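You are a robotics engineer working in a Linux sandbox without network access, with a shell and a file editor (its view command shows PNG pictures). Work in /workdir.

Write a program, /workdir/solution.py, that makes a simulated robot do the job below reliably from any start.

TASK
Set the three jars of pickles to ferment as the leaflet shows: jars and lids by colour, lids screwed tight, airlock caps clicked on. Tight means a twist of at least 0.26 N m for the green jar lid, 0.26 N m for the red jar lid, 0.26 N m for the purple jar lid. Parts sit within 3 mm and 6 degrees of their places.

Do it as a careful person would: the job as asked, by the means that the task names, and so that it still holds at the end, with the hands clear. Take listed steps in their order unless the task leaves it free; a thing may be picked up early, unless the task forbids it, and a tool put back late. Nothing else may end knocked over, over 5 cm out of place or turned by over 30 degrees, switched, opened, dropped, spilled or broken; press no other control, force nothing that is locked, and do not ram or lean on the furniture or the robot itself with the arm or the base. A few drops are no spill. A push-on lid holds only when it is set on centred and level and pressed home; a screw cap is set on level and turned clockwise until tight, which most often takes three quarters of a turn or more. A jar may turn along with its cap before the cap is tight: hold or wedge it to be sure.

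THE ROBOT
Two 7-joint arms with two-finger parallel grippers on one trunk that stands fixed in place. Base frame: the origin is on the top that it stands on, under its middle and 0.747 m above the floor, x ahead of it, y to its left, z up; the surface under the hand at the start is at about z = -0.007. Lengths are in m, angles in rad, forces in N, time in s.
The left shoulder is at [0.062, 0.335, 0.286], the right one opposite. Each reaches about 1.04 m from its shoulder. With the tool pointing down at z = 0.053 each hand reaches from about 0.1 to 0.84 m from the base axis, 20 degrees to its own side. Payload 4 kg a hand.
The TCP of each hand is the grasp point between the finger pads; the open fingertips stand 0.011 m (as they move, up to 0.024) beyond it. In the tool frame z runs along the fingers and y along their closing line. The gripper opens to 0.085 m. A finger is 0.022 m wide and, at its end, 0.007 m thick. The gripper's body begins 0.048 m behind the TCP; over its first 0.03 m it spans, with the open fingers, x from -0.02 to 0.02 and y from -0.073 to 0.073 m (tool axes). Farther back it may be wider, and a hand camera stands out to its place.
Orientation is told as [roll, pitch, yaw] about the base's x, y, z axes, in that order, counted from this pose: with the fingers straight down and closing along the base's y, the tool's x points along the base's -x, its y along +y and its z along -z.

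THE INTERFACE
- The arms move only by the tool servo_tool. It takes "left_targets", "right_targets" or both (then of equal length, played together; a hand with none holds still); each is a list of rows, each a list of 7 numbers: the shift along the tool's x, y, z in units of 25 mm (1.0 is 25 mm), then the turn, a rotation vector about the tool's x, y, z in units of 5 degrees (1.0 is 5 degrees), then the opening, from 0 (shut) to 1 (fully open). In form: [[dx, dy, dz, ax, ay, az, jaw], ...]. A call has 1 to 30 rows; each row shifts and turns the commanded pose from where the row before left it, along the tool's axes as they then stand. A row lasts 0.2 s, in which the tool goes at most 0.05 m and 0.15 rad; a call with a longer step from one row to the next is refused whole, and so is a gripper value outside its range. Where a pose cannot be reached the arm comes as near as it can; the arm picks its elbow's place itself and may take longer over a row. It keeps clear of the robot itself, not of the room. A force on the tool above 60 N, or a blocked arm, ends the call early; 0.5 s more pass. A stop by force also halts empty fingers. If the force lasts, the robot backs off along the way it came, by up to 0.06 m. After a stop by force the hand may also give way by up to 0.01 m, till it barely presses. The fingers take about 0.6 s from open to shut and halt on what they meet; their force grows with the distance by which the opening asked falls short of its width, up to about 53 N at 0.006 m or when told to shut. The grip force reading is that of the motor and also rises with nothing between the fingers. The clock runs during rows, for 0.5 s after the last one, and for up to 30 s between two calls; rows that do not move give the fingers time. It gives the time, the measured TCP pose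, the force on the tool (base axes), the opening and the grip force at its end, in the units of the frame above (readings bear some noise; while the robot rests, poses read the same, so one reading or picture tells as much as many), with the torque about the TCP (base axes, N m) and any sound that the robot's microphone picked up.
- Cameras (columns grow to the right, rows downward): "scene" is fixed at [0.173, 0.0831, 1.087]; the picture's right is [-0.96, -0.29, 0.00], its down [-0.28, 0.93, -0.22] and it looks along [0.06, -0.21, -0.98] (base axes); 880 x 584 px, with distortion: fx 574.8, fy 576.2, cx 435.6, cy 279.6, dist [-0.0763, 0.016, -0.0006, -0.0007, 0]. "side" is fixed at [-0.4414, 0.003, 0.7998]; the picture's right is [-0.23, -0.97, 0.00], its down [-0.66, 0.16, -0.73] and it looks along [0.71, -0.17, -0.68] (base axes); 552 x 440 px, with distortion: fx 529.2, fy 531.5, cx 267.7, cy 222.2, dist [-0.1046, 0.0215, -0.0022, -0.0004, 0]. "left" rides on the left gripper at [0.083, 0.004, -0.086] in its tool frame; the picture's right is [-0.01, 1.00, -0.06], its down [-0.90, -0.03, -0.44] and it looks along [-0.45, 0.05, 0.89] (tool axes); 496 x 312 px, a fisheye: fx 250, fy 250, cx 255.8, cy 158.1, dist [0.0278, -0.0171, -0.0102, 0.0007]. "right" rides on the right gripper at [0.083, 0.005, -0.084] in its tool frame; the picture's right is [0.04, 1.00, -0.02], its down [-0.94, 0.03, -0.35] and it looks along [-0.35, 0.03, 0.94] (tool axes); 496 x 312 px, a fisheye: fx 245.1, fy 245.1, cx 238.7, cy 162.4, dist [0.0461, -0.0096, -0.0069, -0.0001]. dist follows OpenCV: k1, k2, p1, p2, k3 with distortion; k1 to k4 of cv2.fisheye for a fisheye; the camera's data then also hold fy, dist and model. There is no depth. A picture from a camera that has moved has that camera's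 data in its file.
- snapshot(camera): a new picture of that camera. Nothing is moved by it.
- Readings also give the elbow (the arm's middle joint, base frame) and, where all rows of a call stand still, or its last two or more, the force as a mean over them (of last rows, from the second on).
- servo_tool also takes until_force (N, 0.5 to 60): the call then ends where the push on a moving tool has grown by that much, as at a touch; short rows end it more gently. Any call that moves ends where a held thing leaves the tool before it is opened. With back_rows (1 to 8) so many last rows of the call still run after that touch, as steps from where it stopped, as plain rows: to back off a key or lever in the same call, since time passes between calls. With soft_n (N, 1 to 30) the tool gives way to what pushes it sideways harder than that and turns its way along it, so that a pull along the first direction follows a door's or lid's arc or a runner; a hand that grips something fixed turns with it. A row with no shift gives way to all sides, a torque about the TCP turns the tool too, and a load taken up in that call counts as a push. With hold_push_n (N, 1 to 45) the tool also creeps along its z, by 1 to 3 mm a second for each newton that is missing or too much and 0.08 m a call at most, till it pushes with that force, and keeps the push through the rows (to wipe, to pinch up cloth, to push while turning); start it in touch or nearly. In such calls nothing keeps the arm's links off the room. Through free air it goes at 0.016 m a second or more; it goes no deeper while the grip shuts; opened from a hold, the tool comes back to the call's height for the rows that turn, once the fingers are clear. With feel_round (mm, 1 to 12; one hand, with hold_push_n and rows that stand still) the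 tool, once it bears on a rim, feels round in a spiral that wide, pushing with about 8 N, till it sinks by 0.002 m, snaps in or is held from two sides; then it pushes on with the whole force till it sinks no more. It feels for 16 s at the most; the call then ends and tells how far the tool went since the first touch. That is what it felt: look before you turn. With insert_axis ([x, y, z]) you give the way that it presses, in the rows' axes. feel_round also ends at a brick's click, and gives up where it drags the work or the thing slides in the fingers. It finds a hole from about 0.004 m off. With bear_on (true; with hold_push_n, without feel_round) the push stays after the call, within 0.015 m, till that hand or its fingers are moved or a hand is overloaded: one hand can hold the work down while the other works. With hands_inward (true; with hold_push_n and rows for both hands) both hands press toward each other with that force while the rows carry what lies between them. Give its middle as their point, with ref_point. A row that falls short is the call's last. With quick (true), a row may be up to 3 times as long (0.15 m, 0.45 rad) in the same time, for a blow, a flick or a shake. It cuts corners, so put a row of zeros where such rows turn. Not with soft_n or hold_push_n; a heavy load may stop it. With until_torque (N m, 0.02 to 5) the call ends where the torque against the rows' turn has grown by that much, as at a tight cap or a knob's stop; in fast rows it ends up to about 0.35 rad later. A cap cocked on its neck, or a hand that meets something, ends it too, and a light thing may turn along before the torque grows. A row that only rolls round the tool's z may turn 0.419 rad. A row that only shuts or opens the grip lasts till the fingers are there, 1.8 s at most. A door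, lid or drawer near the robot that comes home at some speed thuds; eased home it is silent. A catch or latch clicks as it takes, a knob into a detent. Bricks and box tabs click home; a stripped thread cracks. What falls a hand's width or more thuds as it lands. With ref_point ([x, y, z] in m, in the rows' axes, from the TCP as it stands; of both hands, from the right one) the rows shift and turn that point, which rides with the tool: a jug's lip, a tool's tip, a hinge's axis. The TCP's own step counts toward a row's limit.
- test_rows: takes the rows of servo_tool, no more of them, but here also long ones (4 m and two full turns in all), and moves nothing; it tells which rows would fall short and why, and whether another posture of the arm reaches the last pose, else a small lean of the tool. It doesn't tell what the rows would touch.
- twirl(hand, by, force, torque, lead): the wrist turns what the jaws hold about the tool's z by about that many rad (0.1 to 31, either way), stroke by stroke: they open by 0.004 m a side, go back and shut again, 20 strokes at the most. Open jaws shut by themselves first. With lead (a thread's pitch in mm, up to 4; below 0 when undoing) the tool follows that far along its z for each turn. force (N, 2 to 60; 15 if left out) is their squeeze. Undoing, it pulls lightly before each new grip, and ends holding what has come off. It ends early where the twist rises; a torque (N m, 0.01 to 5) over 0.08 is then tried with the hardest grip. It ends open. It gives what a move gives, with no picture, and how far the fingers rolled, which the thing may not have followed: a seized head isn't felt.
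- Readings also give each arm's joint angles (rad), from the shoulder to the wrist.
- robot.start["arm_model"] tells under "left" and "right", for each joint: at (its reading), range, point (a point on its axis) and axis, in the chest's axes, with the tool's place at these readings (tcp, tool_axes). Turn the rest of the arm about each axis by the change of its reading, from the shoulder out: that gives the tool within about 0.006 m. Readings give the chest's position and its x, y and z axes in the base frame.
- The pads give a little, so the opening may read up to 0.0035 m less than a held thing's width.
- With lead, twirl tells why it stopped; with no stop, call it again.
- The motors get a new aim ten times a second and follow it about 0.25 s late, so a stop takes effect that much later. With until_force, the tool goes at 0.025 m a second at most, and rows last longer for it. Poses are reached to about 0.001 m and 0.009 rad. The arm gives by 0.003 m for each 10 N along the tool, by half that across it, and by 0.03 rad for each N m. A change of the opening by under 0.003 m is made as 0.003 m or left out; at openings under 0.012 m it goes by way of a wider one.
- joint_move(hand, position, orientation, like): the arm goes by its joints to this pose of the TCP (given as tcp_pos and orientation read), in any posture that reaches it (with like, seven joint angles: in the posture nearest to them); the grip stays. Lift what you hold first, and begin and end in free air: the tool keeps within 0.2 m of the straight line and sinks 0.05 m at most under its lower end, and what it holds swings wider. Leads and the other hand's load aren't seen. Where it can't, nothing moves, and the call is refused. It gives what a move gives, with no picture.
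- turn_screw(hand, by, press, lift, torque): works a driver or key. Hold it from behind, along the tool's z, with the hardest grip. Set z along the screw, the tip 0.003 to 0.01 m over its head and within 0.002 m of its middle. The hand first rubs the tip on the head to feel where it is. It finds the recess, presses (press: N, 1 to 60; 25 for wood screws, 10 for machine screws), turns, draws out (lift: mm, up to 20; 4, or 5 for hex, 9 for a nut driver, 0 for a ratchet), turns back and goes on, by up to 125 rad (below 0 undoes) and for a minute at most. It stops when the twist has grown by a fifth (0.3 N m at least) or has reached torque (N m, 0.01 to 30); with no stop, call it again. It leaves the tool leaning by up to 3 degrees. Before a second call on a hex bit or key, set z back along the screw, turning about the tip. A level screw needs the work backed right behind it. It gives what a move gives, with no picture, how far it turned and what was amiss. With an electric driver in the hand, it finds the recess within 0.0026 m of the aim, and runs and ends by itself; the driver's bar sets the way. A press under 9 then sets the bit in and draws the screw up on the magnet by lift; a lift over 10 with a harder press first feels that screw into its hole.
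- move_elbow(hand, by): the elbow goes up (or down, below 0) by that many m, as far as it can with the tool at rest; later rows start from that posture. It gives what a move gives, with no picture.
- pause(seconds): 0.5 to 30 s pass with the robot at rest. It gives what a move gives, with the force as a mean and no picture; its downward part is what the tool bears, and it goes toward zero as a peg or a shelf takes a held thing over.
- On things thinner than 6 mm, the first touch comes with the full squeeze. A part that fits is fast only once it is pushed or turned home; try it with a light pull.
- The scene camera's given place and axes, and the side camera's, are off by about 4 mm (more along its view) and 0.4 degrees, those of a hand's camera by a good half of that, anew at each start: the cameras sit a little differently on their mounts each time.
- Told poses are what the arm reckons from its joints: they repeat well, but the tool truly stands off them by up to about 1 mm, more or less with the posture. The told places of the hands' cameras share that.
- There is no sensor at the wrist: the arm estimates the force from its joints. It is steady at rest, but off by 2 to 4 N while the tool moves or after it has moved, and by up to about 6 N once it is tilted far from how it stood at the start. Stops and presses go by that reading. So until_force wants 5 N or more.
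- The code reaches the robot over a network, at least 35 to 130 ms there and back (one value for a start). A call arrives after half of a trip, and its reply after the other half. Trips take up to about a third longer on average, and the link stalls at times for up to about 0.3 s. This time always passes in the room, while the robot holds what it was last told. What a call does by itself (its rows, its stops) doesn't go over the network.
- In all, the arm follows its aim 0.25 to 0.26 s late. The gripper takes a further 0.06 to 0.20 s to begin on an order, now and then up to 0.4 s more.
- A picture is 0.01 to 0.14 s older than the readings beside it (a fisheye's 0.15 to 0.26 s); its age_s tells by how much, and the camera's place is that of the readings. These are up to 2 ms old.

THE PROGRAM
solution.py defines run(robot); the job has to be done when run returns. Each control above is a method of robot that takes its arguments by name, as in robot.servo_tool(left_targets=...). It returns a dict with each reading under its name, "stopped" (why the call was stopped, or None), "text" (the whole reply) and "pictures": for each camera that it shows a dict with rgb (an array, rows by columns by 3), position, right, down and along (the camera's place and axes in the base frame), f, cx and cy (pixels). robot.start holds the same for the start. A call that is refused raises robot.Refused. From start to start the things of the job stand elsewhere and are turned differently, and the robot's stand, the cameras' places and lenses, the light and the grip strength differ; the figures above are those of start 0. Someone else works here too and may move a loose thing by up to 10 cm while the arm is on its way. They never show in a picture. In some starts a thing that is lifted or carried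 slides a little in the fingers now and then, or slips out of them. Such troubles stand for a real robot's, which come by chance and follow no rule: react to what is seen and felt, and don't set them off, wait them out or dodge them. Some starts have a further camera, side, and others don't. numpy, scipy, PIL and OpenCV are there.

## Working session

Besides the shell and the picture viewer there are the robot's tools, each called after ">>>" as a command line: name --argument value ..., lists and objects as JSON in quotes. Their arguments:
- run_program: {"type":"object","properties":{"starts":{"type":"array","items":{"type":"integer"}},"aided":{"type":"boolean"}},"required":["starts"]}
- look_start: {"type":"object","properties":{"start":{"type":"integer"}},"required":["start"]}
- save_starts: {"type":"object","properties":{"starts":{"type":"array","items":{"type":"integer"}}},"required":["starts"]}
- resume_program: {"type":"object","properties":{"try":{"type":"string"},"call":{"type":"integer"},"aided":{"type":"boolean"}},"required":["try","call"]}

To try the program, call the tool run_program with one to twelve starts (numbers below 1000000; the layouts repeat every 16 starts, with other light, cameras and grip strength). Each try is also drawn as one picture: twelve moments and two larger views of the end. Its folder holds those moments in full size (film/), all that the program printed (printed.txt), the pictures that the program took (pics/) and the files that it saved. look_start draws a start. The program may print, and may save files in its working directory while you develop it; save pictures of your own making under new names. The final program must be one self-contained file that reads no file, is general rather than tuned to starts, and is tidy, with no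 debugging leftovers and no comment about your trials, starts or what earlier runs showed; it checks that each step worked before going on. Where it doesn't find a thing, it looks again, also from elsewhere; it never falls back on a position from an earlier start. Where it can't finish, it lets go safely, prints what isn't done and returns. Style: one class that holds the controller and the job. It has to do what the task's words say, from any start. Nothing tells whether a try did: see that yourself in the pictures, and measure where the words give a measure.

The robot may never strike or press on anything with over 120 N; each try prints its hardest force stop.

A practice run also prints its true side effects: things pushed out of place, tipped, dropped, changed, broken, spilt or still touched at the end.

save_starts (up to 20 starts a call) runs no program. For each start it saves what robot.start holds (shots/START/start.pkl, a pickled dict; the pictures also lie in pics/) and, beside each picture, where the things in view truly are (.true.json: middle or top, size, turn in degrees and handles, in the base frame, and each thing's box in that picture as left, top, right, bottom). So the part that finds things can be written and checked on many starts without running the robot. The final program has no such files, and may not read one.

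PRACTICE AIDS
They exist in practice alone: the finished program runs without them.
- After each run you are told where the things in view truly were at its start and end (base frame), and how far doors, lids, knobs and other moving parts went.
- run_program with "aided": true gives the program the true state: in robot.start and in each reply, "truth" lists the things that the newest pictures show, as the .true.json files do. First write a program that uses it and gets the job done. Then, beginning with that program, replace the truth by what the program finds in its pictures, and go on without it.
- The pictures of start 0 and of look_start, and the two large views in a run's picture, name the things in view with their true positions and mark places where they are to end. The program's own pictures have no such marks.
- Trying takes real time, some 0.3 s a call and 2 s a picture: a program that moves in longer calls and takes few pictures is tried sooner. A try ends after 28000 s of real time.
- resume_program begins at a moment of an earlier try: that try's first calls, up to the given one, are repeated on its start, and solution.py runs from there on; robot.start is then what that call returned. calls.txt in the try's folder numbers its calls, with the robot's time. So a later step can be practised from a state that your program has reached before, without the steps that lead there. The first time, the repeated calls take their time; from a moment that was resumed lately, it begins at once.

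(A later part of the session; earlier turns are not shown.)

```bash
cd /workdir && sed -n 420,850p solution.py
```

```text
            prior = slack[loose] ** -2.0
            step = -np.linalg.solve(weighted @ slope + np.diag(prior), weighted @ miss + prior * state[loose])
            state[loose] += step
            miss = miss + slope @ step
    seen = np.concatenate([e.seen for e in edges])
    met = found * np.clip(2 - np.abs(miss) / 0.7, 0, 1)
    return changed(moved(state), mount=state[7:], support=met.sum() / max(seen.sum(), 1), seen=seen.mean())


# ---------------------------------------------------------------- finding things

# How a part that rests with some tilt shows from above: its edge's radius and height (mm) and change of tone.
ROUND_EDGES = {"lid": [(0, LID.radius, 14, HUES.values()), (180, LID.radius, 25, HUES.values())],
               "cap": [(0, CAP.radius, 8, [YELLOW])],
               "press": [(0, PRESS.radius, PRESS.disc, [BRIGHT]), (128, 18, 18, [BRIGHT])],
               "airlock": [(0, AIRLOCK.radius, 59, [BRIGHT]), (90, 17, AIRLOCK.radius, [BRIGHT]),
                           (180, AIRLOCK.radius, AIRLOCK.top - AIRLOCK.stem, [BRIGHT])]}


def wooden_blocks(views, shape, scale, centre, reach):
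    """Places round centre where a long wooden block of this shape may stand, best first."""
    step, found = 0.004, []
    plane = level_plane(centre + 0.7 * shape.top * MM * Z, reach, step)
    warmth = np.nan_to_num(mosaic(views, plane, lambda tones: np.clip(tones @ WOOD / 0.22, 0, 1)), nan=0.45)
    long, wide = (round(half * scale * MM / step) for half in (shape.length, shape.width))
    for yaw in np.radians(np.arange(0, 180, 5)):
        shifts = level_plane(0.0, reach, step, yaw)
        warm = sample(warmth, shifts[..., 1::-1] / step + len(warmth) // 2)
        inside = cv2.blur(warm, (2 * wide - 1, 2 * long - 1))
        side, end = cv2.blur(warm, (3, 2 * long - 1)), cv2.blur(warm, (2 * wide - 1, 3))
        score = (inside - 0.7 * np.maximum(np.roll(side, wide + 3, 1), np.roll(side, -wide - 3, 1))
                 - 0.15 * (np.roll(end, long + 3, 0) + np.roll(end, -long - 3, 0)))
        at = np.unravel_index(score.argmax(), score.shape)
        found.append(Record(p=centre + shifts[at], R=about(Z, yaw), scale=scale, score=score[at]))
    return sorted(found, key=lambda block: -block.score)


def label_colours(view, crate):
    """The colours of the crate's three labels along its length, and how plainly they show."""
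    c = CRATE

    def tones(centres, half):
        points = grid(centres, np.linspace(-half, half, 7), [c.top])
        points = np.c_[points[:, 0] + points[:, 1], np.full(len(points), -(c.label_edge + c.width) / 2), points[:, 2]]
        return np.median(sample(view.tone, project(view, placed(crate, points))).reshape(-1, 7, 3), axis=1)

    labels = tones([-c.pitch, 0, c.pitch], 0.7 * c.label)
    labels -= labels.mean(0)
    return max((min(tone @ HUES[colour] for tone, colour in zip(labels, order)), order)
               for order in itertools.permutations(COLOURS))


def best(things):
    return max(things, key=lambda thing: thing.score)


def find_crate(view):
    crate = changed(wooden_blocks([view], CRATE, 0.96, np.array([0.5, -0.15, -0.005]), 0.56)[0], kind="crate")
    crate = search([view], crate, level_shifts(0.06, 0.012, 0.003), np.radians(ticks(6, 1.5)), 0.003)
    crate = best(search([view], changed(crate, scale=scale), level_shifts(0.008, 0.004, 0.002), np.radians(ticks(2, 1)))
                 for scale in np.arange(0.84, 1.1, 0.03))
    crate = max((changed(crate, R=about(Z, flip) @ crate.R) for flip in (0.0, np.pi)),
                key=lambda one: label_colours(view, one))
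    crate = fit([view], crate, [0.003, 0.003, 0, 0, 0, 0.02, 0.02], widths=(2, 1.5, 1.5))
    plain, colours = label_colours(view, crate)
    return changed(crate, colours=colours, score=crate.support ** 2 * crate.seen * min(plain / 0.15, 1))


def find_leaflet(views, crate):
    """The leaflet's board, looked for behind the crate."""
    board = Record(kind="leaflet", p=crate.p + 0.18 * crate.R[:, 1], R=crate.R, scale=1.0)
    shifts = grid(ticks(0.33, 0.03), ticks(0.12, 0.015), [0.0])
    rough = [search(views, changed(board, R=about(Z, yaw) @ board.R), shifts, blur=0.018)
             for yaw in np.radians(ticks(33, 3))]
    board = best(search(views, changed(board, scale=scale), level_shifts(0.032, 0.016, 0.008),
                        np.radians(ticks(3, 1.5)), 0.009)
                 for board in sorted(rough, key=lambda one: -one.score)[:6] for scale in np.arange(0.88, 1.13, 0.04))
    return fit(views, board, [0.005, 0.005, 0, 0, 0, 0.02, 0.02], widths=(5, 4, 3))


def measure_crate(views, crate, height_known=False):
    """The crate's pose and scale, and the camera's mount, from one hand's views all round it."""
    apparent = [search([view], crate, level_shifts(0.024, 0.024, 0.002), np.radians(ticks(2, 1)), 0.002)
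                for view in views]
    weights = np.repeat([max(one.score, 0.01) ** 3 for one in apparent], 2)[:, None]
    effect = np.vstack([np.c_[np.eye(2), -view.tool_R[:2, :2]] for view in views]) * weights
    shifts = np.concatenate([(one.p - crate.p)[:2] for one in apparent]) * weights[:, 0]
    guess = np.linalg.solve(effect.T @ effect + np.diag([0, 0, 0.01, 0.01]), effect.T @ shifts)
    mount = np.r_[guess[2:], np.zeros(4)]
    crate = changed(crate, p=crate.p + np.r_[guess[:2], 0], R=best(apparent).R)
    height, reach = (0.0, 0.004) if height_known else (0.01, 0.001)
    crate = fit([remounted(view, mount) for view in views], crate, [0.01, 0.01, height, 0, 0, 0.02, 0.03],
                [0.003, 0.003, reach, 0.005, 0.005, 0.005], widths=(5, 4, 3, 2, 2))
    return changed(crate, mount=crate.mount + mount)


def measure(views, thing, reach, swing=0.0):
    """A thing's pose, looked for within reach (m) and swing (degrees) of how it is taken to stand."""
    turns = thing.kind in (*SYMMETRY, "crate", "stand") or aslant(thing)
    angles = np.radians(ticks(min(swing, 9) * turns, 3))
    found = search(views, thing, level_shifts(reach, reach, MM), angles)
    if swing > 9 and thing.kind in SYMMETRY:
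        found = best(search(views, changed(found, R=R), level_shifts(0.003, 0.003, MM), angles)
                     for R in about(Z, np.radians(ticks(min(swing, SYMMETRY[thing.kind] / 2), 15))) @ found.R)
    found = fit(views, found, [0.003, 0.003, 0.0003, 0, 0, 0.05 * turns, 0.02], widths=(3, 2, 2))
    return changed(found, scale=thing.scale)


def measure_closely(views, thing):
    """The same from close views, which also show a wrong yaw and which way up a cap lies."""
    sightings = [measure(views, thing, 0.007, swing) for swing in (0, 9, 90)]
    found = best(changed(one, score=one.score - 0.04 * doubt) for doubt, one in enumerate(sightings))
    if thing.kind == "cap":
        other = measure(views, swung(thing, about(X, np.pi), solids_of(thing)[0].p), 0.007, 90)
        return best([sightings[-1], other])
    return found


def measure_held(view, thing, settled):
    """A held thing's pose. Once settled it may only slide: plumb, or along the fingers where it is seen from above."""
    if not settled:
        return fit([view], thing, [0.001, 0.001, 0.0003, 0.005, 0.005, 0.02, 0.02], axes=view.tool_R)
    axes = view.tool_R if abs(unit(grip_point(thing) - view.p)[2]) > 0.9 else np.eye(3)
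    slid = best(search([view], changed(thing, p=thing.p + slide * axes[:, 2]), np.zeros((1, 3)), blur=MM)
                for slide in ticks(0.012, 0.0015))
    near, far = (fit([view], one, [0.0003, 0.0003, 0.003, 0, 0, 0, 0.03], axes=axes) for one in (thing, slid))
    return far if far.support > near.support + 0.15 else near


def table_plane(crate, height, step):
    shifts = level_shifts(0.58, 0.36, step) + height * crate.scale * MM * Z
    return crate.p + shifts.reshape(len(ticks(0.58, step)), -1, 3) @ crate.R.T


def peaks(plane, score):
    """The level places of a score's local maxima, highest first."""
    highest = (score == cv2.dilate(score, np.ones((13, 13)))) & (score > 0.3)
    return plane[highest][np.argsort(-score[highest])] * (X + Y)


def round_spots(views, crate, radius, height, step):
    """Places where the views show a round edge of this radius and height (mm) with the tone rising by step."""
    plane = table_plane(crate, height, radius * crate.scale * MM / 8)
    slope = np.nan_to_num(np.stack(np.gradient(mosaic(views, plane, lambda tones: tones @ step)), -1))
    slope /= length(slope)[..., None] + 0.02
    around = level_plane(0.0, 11, 1.0)
    ring = np.exp(-(length(around) - 8) ** 2)
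    return peaks(plane, sum(cv2.filter2D(slope[..., i], -1, -unit(around)[..., i] * ring / ring.sum()) for i in (0, 1)))


def colourful_spots(views, crate):
    plane = table_plane(crate, JAR.filling, 0.004)
    colour = np.nan_to_num(mosaic(views, plane, lambda tones: np.clip(length(tones[..., 1:]) / 0.08 - 0.4, 0, 1)))
    return peaks(plane, cv2.blur(colour, (13, 13)) - 0.7 * cv2.blur(colour, (35, 35)))


def best_views(views, thing):
    points = np.vstack([skin(body) for body in solids_of(thing)])
    rated = sorted(((steepness(view, points).mean(), i) for i, view in enumerate(views)), reverse=True)
    return [views[i] for rating, i in rated[:5] if rating >= 0.2 * rated[0][0]]


def colour_of(views, points, hues):
    return max(hues, key=lambda colour: np.nansum(mosaic(views, points, lambda tones: tones @ hues[colour])))


def examined(views, guess):
    """A rough guess at a thing, moved onto what the views show there and scored, an opaque underside more strictly."""
    views = best_views(views, guess)
    if guess.kind == "lid":
        guess.colour = colour_of(views, placed(guess, circle(20, LID.skirt)[:, :3]), HUES)
    if guess.kind == "jar":
        guess = guess if aslant(guess) else search(views, guess, level_shifts(0.03, 0.03, 0.0015))
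        guess.colour = colour_of(views, placed(guess, level_shifts(21, 21, 3) + JAR.label_high * Z), PICKLES)
    if aslant(guess):
        headings = [swung(guess, R, solids_of(guess)[0].p) for R in about(Z, np.radians(ALL_ROUND))]
        shifts = level_shifts(*((0.024, 0.024) if guess.kind == "jar" else (0.009, 0.015)), 0.003)
        guess = best(search(views, one, shifts, blur=0.002) for one in headings)
    thing = search(views, measure(views, guess, 0.004, 90), np.zeros((1, 3)))
    score = max(thing.score, 0) * thing.support * min(3 * thing.seen, 1)
    return changed(thing, score=score ** 2 if overturned(thing) and thing.kind != "airlock" else score)


def guesses(views, crate, kind, known):
    """Rough poses in which things of this kind may stand or lie, in groups with the likeliest first."""
    thing = Record(kind=kind, colour=None, p=crate.p * Z, R=crate.R, scale=crate.scale)
    if kind == "stand":
        blocks = wooden_blocks(views, STAND, crate.scale, crate.p, 0.5)
        return [[changed(thing, p=block.p, R=block.R) for block in blocks[:4]]]
    if kind == "jar":
        spots = thing.p + colourful_spots(views, crate)
        return [[resting(thing, crate.R @ hold.stance, spot) for spot in spots] for hold in HOLDS[kind]]
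    stand = all_solids(other for other in known if other.kind == "stand")
    groups = []
    for tilt, radius, height, steps in ROUND_EDGES[kind]:
        for step in steps:
            spots = thing.p + round_spots(views, crate, radius, height, step)[:60]
            if kind == "airlock" and not tilt:
                spots[distance(spots + 0.005 * Z, stand) < 0, 2] += STAND.lift * crate.scale * MM
            groups.append([resting(thing, crate.R @ about(X, np.radians(tilt)), spot) for spot in spots])
    return groups


def find_loose(views, crate, fixed, lenient):
    """All things of the kit on the table beside the crate and these fixed ones; if lenient, faint ones too."""
    known, faint = [crate, *fixed], []
    views = [masked(view, all_solids(fixed)) for view in views]

    def vacant(thing):
        return distance(thing.p + 0.012 * Z, all_solids(other for other in known if other.kind != "stand")) > 0.004

    def missing(thing):
        alike = sum(other.kind == thing.kind and other.colour == thing.colour for other in known)
        return alike < (1 if thing.colour or thing.kind == "stand" else 3)

    def admit(things, least):
        for thing in sorted(things, key=lambda one: -one.score):
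            if thing.score > least and vacant(thing) and missing(thing):
                known.append(thing)
                views[:] = [masked(view, solids_of(thing) if thing.kind != "stand" else []) for view in views]

    for kind in ("jar", "lid", "cap", "press", "stand", "airlock"):
        clear = [masked(view, solids_of(crate)[:kind == "stand"]) for view in views]
        seen = [examined(clear, guess) for group in guesses(clear, crate, kind, known)
                for guess in itertools.islice(filter(vacant, group), {"jar": 10, "lid": 2, "cap": 6}.get(kind, 15))]
        admit(seen, 0.22)
        faint += seen if lenient and kind != "stand" else []
    admit(faint, 0.1)
    return known[1 + len(fixed):]


# ---------------------------------------------------------------- arms

def arm_model(start, hand):
    model, chest, origin = start["arm_model"][hand], np.array(start["chest axes"]), np.array(start["chest position"])
    arm = Record(at=np.array(model["at"]), limits=np.array(model["range"]), points=origin + model["point"] @ chest,
                 axes=unit(model["axis"] @ chest), p=origin + model["tcp"] @ chest,
                 R=turn(rotvec((model["tool_axes"] @ chest).T)))
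    straight = forward(arm, np.zeros(7))
    return changed(arm, shoulder=np.r_[straight.points[0, :2], straight.points[1, 2]], straight=straight.R,
                   links=np.diff(np.r_[straight.points[1::2, 2], straight.p[2]]), signs=np.sign(straight.axes.sum(1)))


def forward(arm, joints):
    """The tool's pose and the joints' points and axes at any array of postures."""
    R, shift = np.eye(3), np.zeros(joints.shape[:-1] + (3,))
    points, axes = [], []
    for i in range(7):
        points.append(R @ arm.points[i] + shift)
        R = R @ about(arm.axes[i], joints[..., i] - arm.at[i])
        shift = points[i] - R @ arm.points[i]
        axes.append(R @ arm.axes[i])
    return Record(p=R @ arm.p + shift, R=R @ arm.R, points=np.stack(points, -2), axes=np.stack(axes, -2))


def postures(arm, p, R):
    """Elbow-up joint angles for rows of tool poses, and how far each stays from the arm's limits."""
    upper, fore, hand = arm.links
    wrist = p - hand * R[:, :, 2] - arm.shoulder
    toward = unit(wrist)
    span = np.clip(length(wrist), upper - fore + 0.01, upper + fore - 1e-4)[:, None]
    ahead = (upper ** 2 - fore ** 2 + span ** 2) / (2 * span)
    elbow = ahead * toward + np.sqrt(upper ** 2 - ahead ** 2) * unit(Z - toward * toward[:, 2:])
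    swing = heading(wrist)
    lean, slope = (np.arctan2((v[:, :2] * unit(wrist[:, :2])).sum(1), v[:, 2]) for v in (elbow, span * toward - elbow))
    slope = lean + (slope - lean) % (2 * np.pi)
    rest = flipped(about(Z, swing) @ about(Y, slope)) @ R @ arm.straight.T
    side = np.where(rest[:, 0, 2] < 0, -1, 1)
    roll = np.arctan2(side * rest[:, 1, 2], side * rest[:, 0, 2] + 0.005)
    bend = side * np.arccos(np.clip(rest[:, 2, 2], -1, 1))
    spin = heading((flipped(about(Z, roll) @ about(Y, bend)) @ rest)[:, :, 0])
    joints = arm.signs * np.c_[swing, lean, 0 * lean, slope - lean, roll, bend, spin]
    room = np.minimum(joints - arm.limits[:, 0], arm.limits[:, 1] - joints).min(1)
    return joints, np.minimum(room, 0.3 * (slope - lean))


def fingertip(opening):
    """How far the fingertips stand beyond the TCP."""
    return np.interp(opening / MM, [0, 20, 35, 61, 75, 85], [24, 23.9, 22.7, 18.7, 14.8, 11]) * MM


def hand_balls(opening):
    """Balls (x, y, z, radius in tool axes) that fill the fingers, the gripper and its camera."""
    half, tip = opening / 2 / MM, fingertip(opening) / MM
    balls = [(0, 0, z, 48) for z in range(-95, -320, -43)]
    balls += [(87, 0, -100, 33), (58, 0, -120, 28), (-42, 0, -100, 27), (52, 28, -150, 27), (52, -28, -150, 27)]
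    for side, across in itertools.product((-1, 1), (-1, 0, 1)):
        for back, radius in ((3.3, 3.6), (9, 4.2), (15, 5.5), (23, 7), (33, 8), (43, 9)):
            balls.append((across * (11.5 - radius), side * (half + radius), tip - back, radius))
        if across:
            balls += [(5 * across, side * (half + 17), tip - 55, 16),
                      (5 * across, side * (0.8 * half + 23), tip - 72, 17),
                      (5 * across, side * (0.5 * half + 33), -78, 17)]
    return np.array(balls) * MM


def arm_balls(arm, joints, tool_balls):
    """Centres and radii of the balls that fill an arm, for rows of postures."""
    at = forward(arm, joints)
    wrist, elbow = at.points[:, 5:6], at.points[:, 3:4]
    share = np.linspace(0.15, 1, 6)[:, None]
    centres = [at.p[:, None] + tool_balls[:, :3] @ flipped(at.R), wrist + share * (elbow - wrist),
               elbow + 0.55 * share[1::2] * (arm.shoulder - elbow)]
    return np.concatenate(centres, 1), np.r_[tool_balls[:, 3], np.full(9, 0.06)]


# ---------------------------------------------------------------- solids
# A solid is a box with rounded upright edges: half length, half width, rounding, foot and top (mm).

def column(radius, low, high):
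    return radius, radius, radius, low, high


BODIES = {
    "crate": [(CRATE.length, CRATE.width, 0, 0, CRATE.top), (CRATE.length + 24, 12, 0, 0, 6)],
    "stand": [(STAND.length, STAND.width, 0, 0, STAND.top)],
    "jar": [(JAR.half, JAR.half, JAR.corner, 0, JAR.shoulder), column(JAR.radius, JAR.shoulder, JAR.top)],
    "press": [column(PRESS.radius, 0, PRESS.disc), (PRESS.tab, PRESS.thick, 0, 0, PRESS.top)],
    "lid": [column(LID.radius + 1, 0, LID.skirt), column(LID.grommet, 0, LID.top)],
    "airlock": [column(AIRLOCK.radius, AIRLOCK.stem, AIRLOCK.top), column(AIRLOCK.stem_radius, 0, AIRLOCK.stem)],
    "cap": [column(CAP.radius, 0, CAP.top)],
}


def solid(centre, half, R=np.eye(3), rounding=0.0):
    return Record(p=np.array(centre, float), R=R, half=np.array(half, float), rounding=rounding)


def rod(a, b, radius):
    along = unit(np.subtract(b, a))
    across = unit(np.cross(np.eye(3)[np.abs(along).argmin()], along))
    return solid(np.add(a, b) / 2, (radius, radius, length(np.subtract(b, a)) / 2),
                 np.c_[across, np.cross(along, across), along], radius)


def padded(solids, margin):
    return [changed(body, half=body.half + margin, rounding=body.rounding + margin) for body in solids]


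def trunk_solids(arms):
    return [rod(-0.02 * Z, 0.07 * Z, 0.047), solid((-0.018, 0, 0.1), (0.093, 0.026, 0.032)),
            rod((0, 0, 0.12), (-0.14, 0, 0.7), 0.024), rod((-0.14, 0, 0.62), (-0.14, 0, 0.78), 0.09),
            *(rod(arm.shoulder * (X + Y), arm.shoulder + 0.05 * Z, 0.052) for arm in arms)]


def arm_solids(arm, joints):
    at = forward(arm, joints)
    elbow, wrist = at.points[3], at.points[5]
    links = ((arm.shoulder, elbow), (elbow, wrist), (wrist, at.p - 0.1 * at.R[:, 2]))
    return [*(rod(a + 0.05 * unit(a - b), b + 0.05 * unit(b - a), 0.06) for a, b in links),
            solid(at.p - 0.04 * at.R[:, 2], (0.02, 0.075, 0.064), at.R),
            solid(at.p + at.R @ [0.07, 0, -0.12], (0.045, 0.047, 0.047), at.R)]


def solids_of(thing):
    size = thing.scale * MM
    if thing.kind == "leaflet":
        s = LEAFLET
        board = size * np.array([s.length + 8, 4, np.hypot(s.lean, s.top) / 2 + 8])
        prop = size * np.array([s.length + 8, 0.3 * s.depth, s.top / 4])
        return [solid(placed(thing, (0, s.lean / 2, s.top / 2)), board, thing.R @ about(X, -np.arctan2(s.lean, s.top))),
                solid(placed(thing, (0, 0.7 * s.depth, s.top / 4)), prop, thing.R)]
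    return [solid(placed(thing, (0, 0, (low + high) / 2)), size * np.array([x, y, (high - low) / 2]), thing.R, size * r)
            for x, y, r, low, high in BODIES[thing.kind]]


def all_solids(things):
    return [body for thing in things for body in solids_of(thing)]


def skin(body, count=12):
    """Points round the foot and the top of a solid."""
    ring = circle(1.0, 0.0, count)[:, :3] @ about(Z, np.pi / count)
    ring = ring * body.rounding + np.sign(ring.round(6)) * (body.half - body.rounding)
    return body.p + np.vstack([ring - body.half * Z, ring + body.half * Z]) @ body.R.T


def distance(points, solids):
    """How far each point is from the nearest solid."""
    flat = points.reshape(-1, 3)
    nearest = np.full(len(flat), np.inf)
    for body in solids:
        x, y, z = np.abs(body.R.T @ (flat - body.p).T) - (body.half - body.rounding * (X + Y))[:, None]
        side = np.where((x > 0) & (y > 0), np.sqrt(x * x + y * y), np.maximum(x, y)) - body.rounding
        nearest = np.minimum(nearest, np.where((side > 0) & (z > 0), np.sqrt(side * side + z * z), np.maximum(side, z)))
    return nearest.reshape(points.shape[:-1])


def clearance(arm, joints, tool_balls, solids):
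    centres, radii = arm_balls(arm, joints, tool_balls)
    return (distance(centres, solids) - radii).min(-1)


# ---------------------------------------------------------------- planning

def way_to_hold(tilt, width, middle, depth, yaws, lean=-1, roll=0):
    """How a part is held that rests tilted about its x by so many degrees.

    The pads are width apart, at middle along its axis, and reach depth below that (mm). The hand has
    one of these yaws from the part's own, at most this lean as the part goes in, and this roll about it.
    """
    return Record(stance=about(X, np.radians(tilt)), width=width, middle=middle, depth=depth, yaws=yaws, lean=lean,
                  roll=np.radians(roll))


ALL_ROUND, ALONG, ACROSS = range(0, 360, 15), (0, 180), (90, 270)
HOLDS = {kind: [way_to_hold(*way) for way in ways] for kind, ways in {
    "jar": [(0, 52.0, 102.0, 9.0, ALL_ROUND, 21), (90, 70.0, 64.0, 6.0, ACROSS, 56)],
    "press": [(0, 6.0, 23.0, 7.0, ALONG, 6), (0, 20.0, 21.0, 10.0, ACROSS), (128, 42.2, 2.4, 10.0, ACROSS)],
    "lid": [(0, 60.8, 13.0, 9.5, ALL_ROUND, 16), (180, 60.8, 5.0, 9.5, ALL_ROUND)],
    "airlock": [(0, 28.6, 38.0, 13.0, ALL_ROUND, 56), (90, 28.6, 38.0, 11.7, ACROSS, 56),
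                (90, 28.6, 38.0, 6.5, ACROSS, -1, -14), (90, 28.6, 38.0, 6.5, ACROSS, -1, 14),
                (180, 28.6, 22.0, 12.0, ALL_ROUND)],
    "cap": [(0, 34.6, 8.5, 6.5, ALL_ROUND, 16), (180, 34.6, 2.7, 6.5, ALL_ROUND)],
}.items()}
HOVER = 0.08
STAND_OFF = 0.13  # from where one hand goes straight to the other
DETOUR = 7  # the cost of setting a part down and taking it anew


def aslant(thing):
    return abs(thing.R[2, 2]) < 0.95


def overturned(thing):
    return thing.R[2, 2] < -0.3


def holds_of(thing):
    return [hold for hold in HOLDS[thing.kind] if hold.stance[2] @ thing.R[2] > 0.97]
```

```bash
cd /workdir && sed -n 850,1260p solution.py
```

```text
def width_of(thing):
    return thing.hold.width * thing.scale * MM


def grip_point(thing):
    return placed(thing, thing.hold.middle * Z)


def top_of(thing):
    return max(skin(body)[:, 2].max() for body in solids_of(thing))


def resting(thing, R, spot):
    """The thing as it rests with these axes on a level top, its middle over the spot."""
    bodies = solids_of(changed(thing, p=0 * Z, R=R))
    return changed(thing, p=spot - np.r_[bodies[0].p[:2], min(skin(body, 48)[:, 2].min() for body in bodies)], R=R)


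def tool_axes(yaw, lean):
    return about(Z, yaw) @ about(Y, lean) @ TOOL_DOWN


def lean_of(R):
    return np.degrees(np.arccos(np.clip(-R[..., 2, 2], -1, 1)))


def grasp_place(thing, R):
    """Where a tool with these axes has the thing well between the pads and the fingers' lower corner clear."""
    pad, depth = 0.011, thing.hold.depth * thing.scale * MM
    slope = np.abs(R[..., 2, 0]) + 1e-9
    edge = np.minimum(pad, depth / (2 * slope))
    anchor = np.stack([np.sign(R[..., 2, 0]) * (edge - pad), 0 * edge,
                       fingertip(width_of(thing)) + (depth - edge * slope) / R[..., 2, 2]], -1)
    return grip_point(thing) - (R @ anchor[..., None])[..., 0]


def backed_off(p, R, height):
    """The tool's place drawn back along the fingers up to this height."""
    return p + R[..., 2] * ((height - p[..., 2]) / R[..., 2, 2])[..., None]


def aside(p, R, by=0.07):
    """The tool's place shifted level so that its camera comes over where the fingers were."""
    return p - by * unit(R[..., 0] * (X + Y))


def in_tool_axes(thing, p, R):
    return changed(thing, p=(thing.p - p) @ R, R=R.T @ thing.R)


def in_base_axes(thing, p, R):
    return changed(thing, p=p + R @ thing.p, R=R @ thing.R)


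def tool_pose(load, p, R):
    """Where the tool has to be for its load to have this pose."""
    return p - R @ load.R.T @ load.p, R @ load.R.T


def tool_balls(opening, load=None):
    balls = [hand_balls(opening)]
    for body in solids_of(load) if load else ():
        balls += [np.pad(skin(body), ((0, 0), (0, 1))), [np.r_[body.p, body.half.min()]]]
    return np.vstack(balls)


def approach_costs(arm, stops, R, balls, solids, table):
    """How cramped it is for the tool to pass these rows of places with these axes; inf where it can't."""
    joints, rooms = zip(*(postures(arm, p, R) for p in stops))
    room = np.min(rooms, 0)
    costs = np.where((room > 0.07) & (np.ptp(joints, axis=0).max(1) < 1.2), np.maximum(1 - room / 0.3, 0) ** 2, np.inf)
    lowest = np.min([p[:, 2] for p in stops], 0) + (R[:, 2] @ balls[:, :3].T - balls[:, 3]).min(1)
    costs[lowest < table] = np.inf
    reached = np.isfinite(costs)
    if reached.any():
        gap = np.min([clearance(arm, q[reached], balls, solids) for q in joints], 0)
        cramp = 3 * np.maximum(1 - gap / 0.015, 0) ** 2 + 5 * np.maximum(0.06 - gap, 0)
        costs[reached] += np.where(gap > MM, cramp, np.inf)
    return costs


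def route(arm, start, goal, balls, solids, gap, floor):
    """Postures through which the arm gets from start to goal, a gap off the solids and over the floor, or []."""
    ends = forward(arm, np.array([start, goal]))
    swing, radius, height, spin = grid(ticks(2.0, 0.4), [0.2, 0.35, 0.5], [0.22, 0.33, 0.44], ticks(2.4, 1.2)).T
    places = np.c_[arm.shoulder[0] + radius * np.cos(swing), arm.shoulder[1] + radius * np.sin(swing), height]
    exits = [ends.p + rise * way for rise in (0.04, 0.09, 0.15) for way in (Z, -ends.R[:, :, 2], Z + X / 2)]
    vias, room = postures(arm, np.vstack([places, *exits]),
                          np.vstack([tool_axes(swing + spin + np.pi, 0 * spin), *(ends.R for _ in exits)]))

    def margins(joints):
        centres, radii = arm_balls(arm, joints, balls)
        return np.c_[(distance(centres, solids) - radii).min(1), (centres[..., 2] - radii).min(1)]

    nodes = np.vstack([start, goal, vias[room > 0.07]])
    wanted = np.minimum(margins(nodes) - [2 * MM, 5 * MM], [gap, floor])
    usable = (wanted >= wanted[:2].min(0)).all(1)
    nodes, wanted = nodes[usable], wanted[usable]
    steps = length((nodes[:, None] - nodes) * [1, 1.5, 1, 1, 0.5, 0.5, 0.3])
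    costs, checked = steps + 0.3, set()
    for _ in range(1500):
        before = dijkstra(costs, indices=0, return_predecessors=True)[1]
        path = [1]
        while path[0] > 0:
            path.insert(0, before[path[0]])
        if path[0] < 0:
            break
        for a, b in set(zip(path, path[1:])) - checked:
            share = np.linspace(0, 1, 4 + int(steps[a, b] / 0.03))[:, None]
            gain = np.maximum(steps[a, b] * share - 0.1, 0) * [0.04, 0.2]
            needed = np.minimum(np.minimum(wanted[a] + gain, wanted[b] + gain[::-1]), [gap, floor])
            if (margins(nodes[a] + share * (nodes[b] - nodes[a])) < needed).any():
                costs[a, b] = 0
            checked.add((a, b))
        if all(costs[a, b] for a, b in zip(path, path[1:])):
            return list(nodes[path])
    return []


# ---------------------------------------------------------------- the job

def require(condition, trouble):
    if not condition:
        raise RuntimeError(trouble)


class PickleBatch:
    """Controls both arms and does the job."""

    def __init__(self, robot):
        self.robot, self.now = robot, robot.start
        self.hands = [Record(name=name, arm=arm_model(robot.start, name), mount=np.zeros(6), opening=FULL_OPEN,
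                             home=None, rest=None, load=None, outline=None) for name in ("left", "right")]
        for hand in self.hands:
            hand.aim = self.pose(hand)
        self.hand = self.hands[0]
        self.trunk = trunk_solids([hand.arm for hand in self.hands])
        self.crate = self.leaflet = None
        self.loose, self.stacks, self.tried = [], [], []
        self.snaps, self.unsure = 0, True
        self.survey_shifts = itertools.cycle([0 * X, *circle(0.06, 0.0, 5)[:, :3]])

    # ------------------------------------------------------------ moving

    def pose(self, hand=None):
        name = (hand or self.hand).name
        return (np.array(self.now[name + "_tcp_pos"]),
                Rotation.from_euler("xyz", self.now[name + "_orientation"]).as_matrix() @ TOOL_DOWN)

    def joints(self, hand=None):
        return np.array(self.now[(hand or self.hand).name + "_joint angles"])

    def width(self):
        return self.now[self.hand.name + "_grip_width"]

    def servo(self, p=None, R=None, speed=0.15, rest=0, **options):
        """Moves the working hand straight to a pose; tells whether it got there."""
        hand = self.hand
        start, axes = hand.aim
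        p, R = start if p is None else p, axes if R is None else R
        swing = rotvec(axes.T @ R)
        count = int(np.clip(np.ceil(max(length(p - start) / (0.2 * speed), length(swing) / 0.12)), 1, 30 - rest))
        jaw = float(np.clip(hand.opening / FULL_OPEN, 0, 1))
        rows = [np.r_[(p - start) @ axes @ turn(swing * i / count) / (0.025 * count), np.degrees(swing) / (5 * count),
                      jaw].tolist() for i in range(count)]
        self.now = self.robot.servo_tool(**{hand.name + "_targets": rows + [[0.0] * 6 + [jaw]] * rest}, **options)
        self.snaps += "snap" in self.now["text"]
        arrived = not self.now["stopped"] and "as far as the arm can" not in self.now["text"]
        hand.aim = (p, R) if arrived and "hold_push_n" not in options else self.pose()
        return arrived

    def glide(self, p, R=None, speed=0.15):
        require(self.servo(p, R, speed), self.now["stopped"] or "the hand did not get there")

    def creep(self, p, R):
        """Moves slowly and gives up where the hand keeps touching something on the way."""
        require(any(self.servo(p, R, until_force=7) for _ in range(3)), "something is in the hand's way")

    def set_jaws(self, opening):
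        self.hand.opening = opening
        self.servo(rest=1)

    def lower(self, p, force=8):
        """Lowers the tool until it bears with this force, and tells how far it ends above p.

        A stop short of p counts only when the next try gets no deeper.
        """
        for _ in range(6):
            before = self.pose()[0][2]
            self.servo(p - (0.004 + GIVE * force) * Z, speed=0.012, until_force=force)
            height = self.pose()[0][2]
            if height < p[2] + MM or height > before - 0.7 * MM:
                break
        return height - p[2]

    def parts(self):
        return [part for stack in self.stacks for part in stack.parts]

    def obstacles(self, hand, but=()):
        """The solids that this hand keeps clear of, the table aside."""
        crate = self.crate
        behind = max(0.36, *((other.arm.shoulder - crate.p) @ crate.R[:, 1] + 0.085 for other in self.hands))
        walls = [solid(crate.p + crate.R @ centre, np.ones(3), crate.R) for centre in ((0, behind + 1, 0), (1.6, 0, 0))]
        others = [body for other in self.hands if other is not hand
                  for body in arm_solids(other.arm, other.rest if other is self.hand else self.joints(other))]
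        return (walls + padded(others, 0.02) + padded(self.trunk, 0.008) + padded(solids_of(self.leaflet), 0.006)
                + all_solids(thing for thing in [crate, *self.loose, *self.parts()] if not among(thing, but)))

    def way_to(self, p, R):
        """The postures that take the working hand to a pose, over the things on the table, or []."""
        hand, path = self.hand, []
        goal = postures(hand.arm, p[None], R[None])[0][0]
        balls, solids = tool_balls(self.width(), hand.load), self.obstacles(hand)
        for gap, floor in ((0.018, 0.065 if hand.load else 0.135), (0.008, 0.065), (-0.001, 0.065)):
            path = path or route(hand.arm, self.joints(), goal, balls, solids, gap, self.crate.p[2] + floor)
        return path

    def swing_arm(self, start, end, splits=3):
        """Moves the working arm by its joints, in halves where the whole move is refused."""
        hand, at = self.hand, forward(self.hand.arm, end)
        angles = Rotation.from_matrix(at.R @ TOOL_DOWN).as_euler("xyz")
        try:
            self.now = self.robot.joint_move(hand=hand.name, position=at.p.tolist(), orientation=angles.tolist(),
                                             like=end.tolist())
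        except self.robot.Refused as refusal:
            require(splits, refusal)
            self.swing_arm(start, (start + end) / 2, splits - 1)
            self.swing_arm((start + end) / 2, end, splits - 1)
        hand.aim = self.pose() if self.now["stopped"] else (at.p, at.R)
        require(not self.now["stopped"], self.now["stopped"])

    def travel(self, p, R):
        path = self.way_to(p, R)
        require(path, "there is no free way for the arm")
        for a, b in zip(path, path[1:]):
            for start, end in itertools.pairwise(np.linspace(a, b, 2 + int(np.abs(b - a)[:6].max()))):
                self.swing_arm(start, end)

    def draw_back(self, shift):
        hand = self.hand
        self.servo(hand.aim[0] + 0.2 * (hand.arm.shoulder - hand.aim[0]) * (X + Y) + 0.04 * Z + shift, speed=0.08)

    def park(self):
        """Folds the working arm up over its own shoulder, always alike and with its camera away from the work."""
        hand, arm = self.hand, self.hand.arm
        if hand.home is None:
            swing, spin = grid(ticks(0.3, 0.15), ticks(2.4, 0.4)).T
            p = arm.shoulder + np.c_[0.08 * np.cos(swing), 0.08 * np.sin(swing), np.full(len(swing), 0.13)]
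            R = tool_axes(swing + spin + np.pi, 0 * spin)
            gaps = clearance(arm, postures(arm, p, R)[0], tool_balls(FULL_OPEN), self.obstacles(hand))
            choice = (np.minimum(gaps, 0.04) + 0.1 * length(p + 0.1 * R[:, :, 0] - 0.2 * X)).argmax()
            hand.home = p[choice], R[choice]
        self.travel(*hand.home)
        hand.rest = self.joints()

    def use(self, hand):
        if hand is not self.hand:
            self.park()
            self.hand = hand

    # ------------------------------------------------------------ looking

    def look(self, camera=None):
        """A new view, from the working hand unless another camera is named, with that hand's fingers masked out."""
        camera = camera or self.hand.name
        self.now = self.robot.pause(seconds=0.5)
        view = make_view(self.robot.snapshot(camera=camera)["pictures"][camera])
        for hand in self.hands:
            if hand.name == camera:
                p, view.tool_R = self.pose(hand)
                view = remounted(view, hand.mount)
                fingers = hand_balls(self.now[hand.name + "_grip_width"])
                fingers = fingers[fingers[:, 3] < 0.02]
                hide_balls(view, p + fingers[:, :3] @ view.tool_R.T, fingers[:, 3])
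        return view

    def look_far(self, camera):
        """The same with the rest of the robot masked out as well."""
        arms = [body for hand in self.hands if hand.name != camera for body in arm_solids(hand.arm, self.joints(hand))]
        return masked(self.look(camera), self.trunk + arms)

    def viewpoint(self, hand, target, span, yaw=None):
        """The tool's pose for a view of target from this far, at about this yaw or else near the present posture."""
        yaws, leans = np.radians(grid(ALL_ROUND, [-15, 0, 15, 30, 45])).T
        R = tool_axes(yaws, leans)
        p = target - R @ (EYE + span * unit(np.array([-0.25, 0, 1])))
        clutter = solid(self.crate.p, (2, 2, 0.125))
        costs = approach_costs(hand.arm, [p], R, tool_balls(FULL_OPEN), self.obstacles(hand) + [clutter], -1)
        joints = postures(hand.arm, p, R)[0]
        costs += 4 * leans ** 2 + 2 * np.maximum(abs(joints[:, 0]) - 1.6, 0)
        way = 0.1 * length(joints - self.joints(hand)) if yaw is None else 2 * wrap(yaws - yaw) ** 2
        choice = (costs + way).argmin()
        return Record(cost=costs[choice], p=p[choice], R=R[choice], spin=joints[choice, 6])

    def views_from(self, points):
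        """Views from those of these viewpoints that the working hand can get to."""
        views = []
        for point in points:
            if np.isfinite(point.cost) and self.way_to(point.p, point.R):
                self.travel(point.p, point.R)
                views.append(self.look_far(self.hand.name))
        return views

    def find_crate(self):
        """Finds the crate and the leaflet, with the hands drawn further back and up at each new try."""
        for _ in range(4):
            views = [self.look_far(camera) for camera in ("scene", "right", "left")]
            crate = best(find_crate(view) for view in views)
            if crate.score > 0.5:
                self.crate, self.leaflet = crate, find_leaflet(views, crate)
                return views
            for self.hand in self.hands:
                self.draw_back(0)
        raise RuntimeError("the crate was not found")

    def touch_crate(self):
        """The table's height, as felt on the floor of the pocket nearest to the working arm."""
        crate, hand = self.crate, self.hand
        spot = min(placed(crate, [(x * CRATE.pitch, 0, CRATE.floor) for x in (-1, 0, 1)]),
                   key=lambda point: abs(length(point - hand.arm.shoulder) - 0.55)) + fingertip(0) * Z
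        R = tool_axes(np.radians(np.arange(0, 360, 15)), np.zeros(24))
        stops = [np.tile(spot + rise * Z, (24, 1)) for rise in (0, 0.05, 0.14)]
        R = R[(approach_costs(hand.arm, stops, R, tool_balls(0), self.obstacles(hand, [crate]), -1)
               + np.abs(R[:, :, 1] @ crate.R[:, 1])).argmin()]
        self.set_jaws(0)
        self.travel(spot + 0.14 * Z, R)
        self.glide(spot + 0.02 * Z, R, speed=0.08)
        require(self.lower(spot - 0.02 * Z, 6) > 0, "the crate's floor was not felt")
        self.servo(hand.aim[0] - 1.5 * MM * Z, rest=1)
        height = crate.p[2] + self.pose()[0][2] - spot[2]
        self.glide(spot + 0.04 * Z)
        self.set_jaws(FULL_OPEN)
        return height

    def calibrate(self):
        """Measures the crate and how the working hand's camera sits, from views all round and by touch."""
        hand = self.hand
        yaws = heading(self.crate.R[:, 0]) + np.radians(ALONG + ACROSS)
        points = [self.viewpoint(hand, self.crate.p, 0.26, yaw) for yaw in yaws]
        views = self.views_from(sorted(points, key=lambda point: point.spin))
        require(views, "the crate can't be seen from near")
        self.crate = measure_crate(views, self.crate)
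        self.crate.p[2] = self.touch_crate()
        views.append(self.look())
        self.glide(hand.aim[0] + 0.1 * Z)
        self.crate = measure_crate(views, self.crate, height_known=True)
        hand.mount = self.crate.mount
        return [remounted(view, hand.mount) for view in views[:-1]]

    def survey(self):
        """Views of the whole table from both hands, each time from other places."""
        views, shift = [], next(self.survey_shifts)
        targets = [self.crate.p + self.crate.R @ (shift + [u, v * (-1) ** row - 0.02, 0])
                   for row, u in enumerate(ticks(0.38, 0.19)) for v in ticks(0.18, 0.18)]
        costs = np.array([[self.viewpoint(hand, target, 0.35).cost + 0.2 * length(target - hand.arm.shoulder)
                           for target in targets] for hand in self.hands])
        for hand, own in sorted(zip(self.hands, costs), key=lambda pair: pair[0] is not self.hand):
            self.use(hand)
            self.set_jaws(FULL_OPEN)
            views += [] if hand.mount.any() else self.calibrate()
            views += self.views_from(self.viewpoint(hand, target, 0.35)
                                     for target in itertools.compress(targets, own <= np.minimum(costs.min(0), 10)))
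        return views

    def take_stock(self):
        """Lists the loose things anew, and looks again from elsewhere if a part is missing."""
        views = []
        for again in (False, True):
            views += self.survey()
            self.leaflet = fit(views, self.leaflet, [0.01, 0.01, 0.005, 0, 0, 0.03, 0.03], widths=(10, 6, 4, 3))
            self.loose = find_loose(views, self.crate, [self.leaflet, *self.parts()], lenient=again)
            if sum(thing.kind in HOLDS for thing in self.loose + self.parts()) == len(HOLDS) * len(COLOURS):
                break
        self.unsure = False

    def unhidden(self, view, thing):
        """The view with all that stands in front of a thing masked out."""
        depth = length((thing.p - view.p)[:2]) if thing.kind != "crate" else np.inf
        return masked(view, all_solids(other for other in self.loose + self.parts()
                                       if top_of(other) > thing.p[2] + 0.015
                                       and length((other.p - view.p)[:2]) < depth - 0.01))

    def measure(self, views, thing, reach, swing):
        load = solids_of(self.carried()) if self.hand.load else []
        return measure([masked(self.unhidden(view, thing), load) for view in views], thing, reach, swing)

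    def carried(self):
        return in_base_axes(self.hand.load, *self.pose())

    def holding(self):
        return self.hand.load is not None and abs(self.width() - width_of(self.hand.load)) < 3.5 * MM

    def check_load(self):
        """Makes sure that the load is still held and follows it where it has slid; gives the view."""
        hand, view = self.hand, self.look()
        require(self.holding(), "it is no longer in the fingers")
        before = in_base_axes(hand.outline or hand.load, *self.pose())
        seen = measure_held(self.unhidden(view, before), before, settled=hand.outline is not None)
        if hand.outline is None:
            hand.outline = in_tool_axes(seen, *self.pose())
        elif length(seen.p - before.p) > 1.8 * MM and seen.support > max(0.72 * before.support, 0.5):
            for held in (hand.load, hand.outline):
                held.p = held.p + (seen.p - before.p) @ view.tool_R
        return view

    # ------------------------------------------------------------ picking and putting down

    def set_down_costs(self, hand, load, p, R, but=(), rise=0.06):
        """How cramped it is to bring a load down to each of these poses, and the tool's poses there."""
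```

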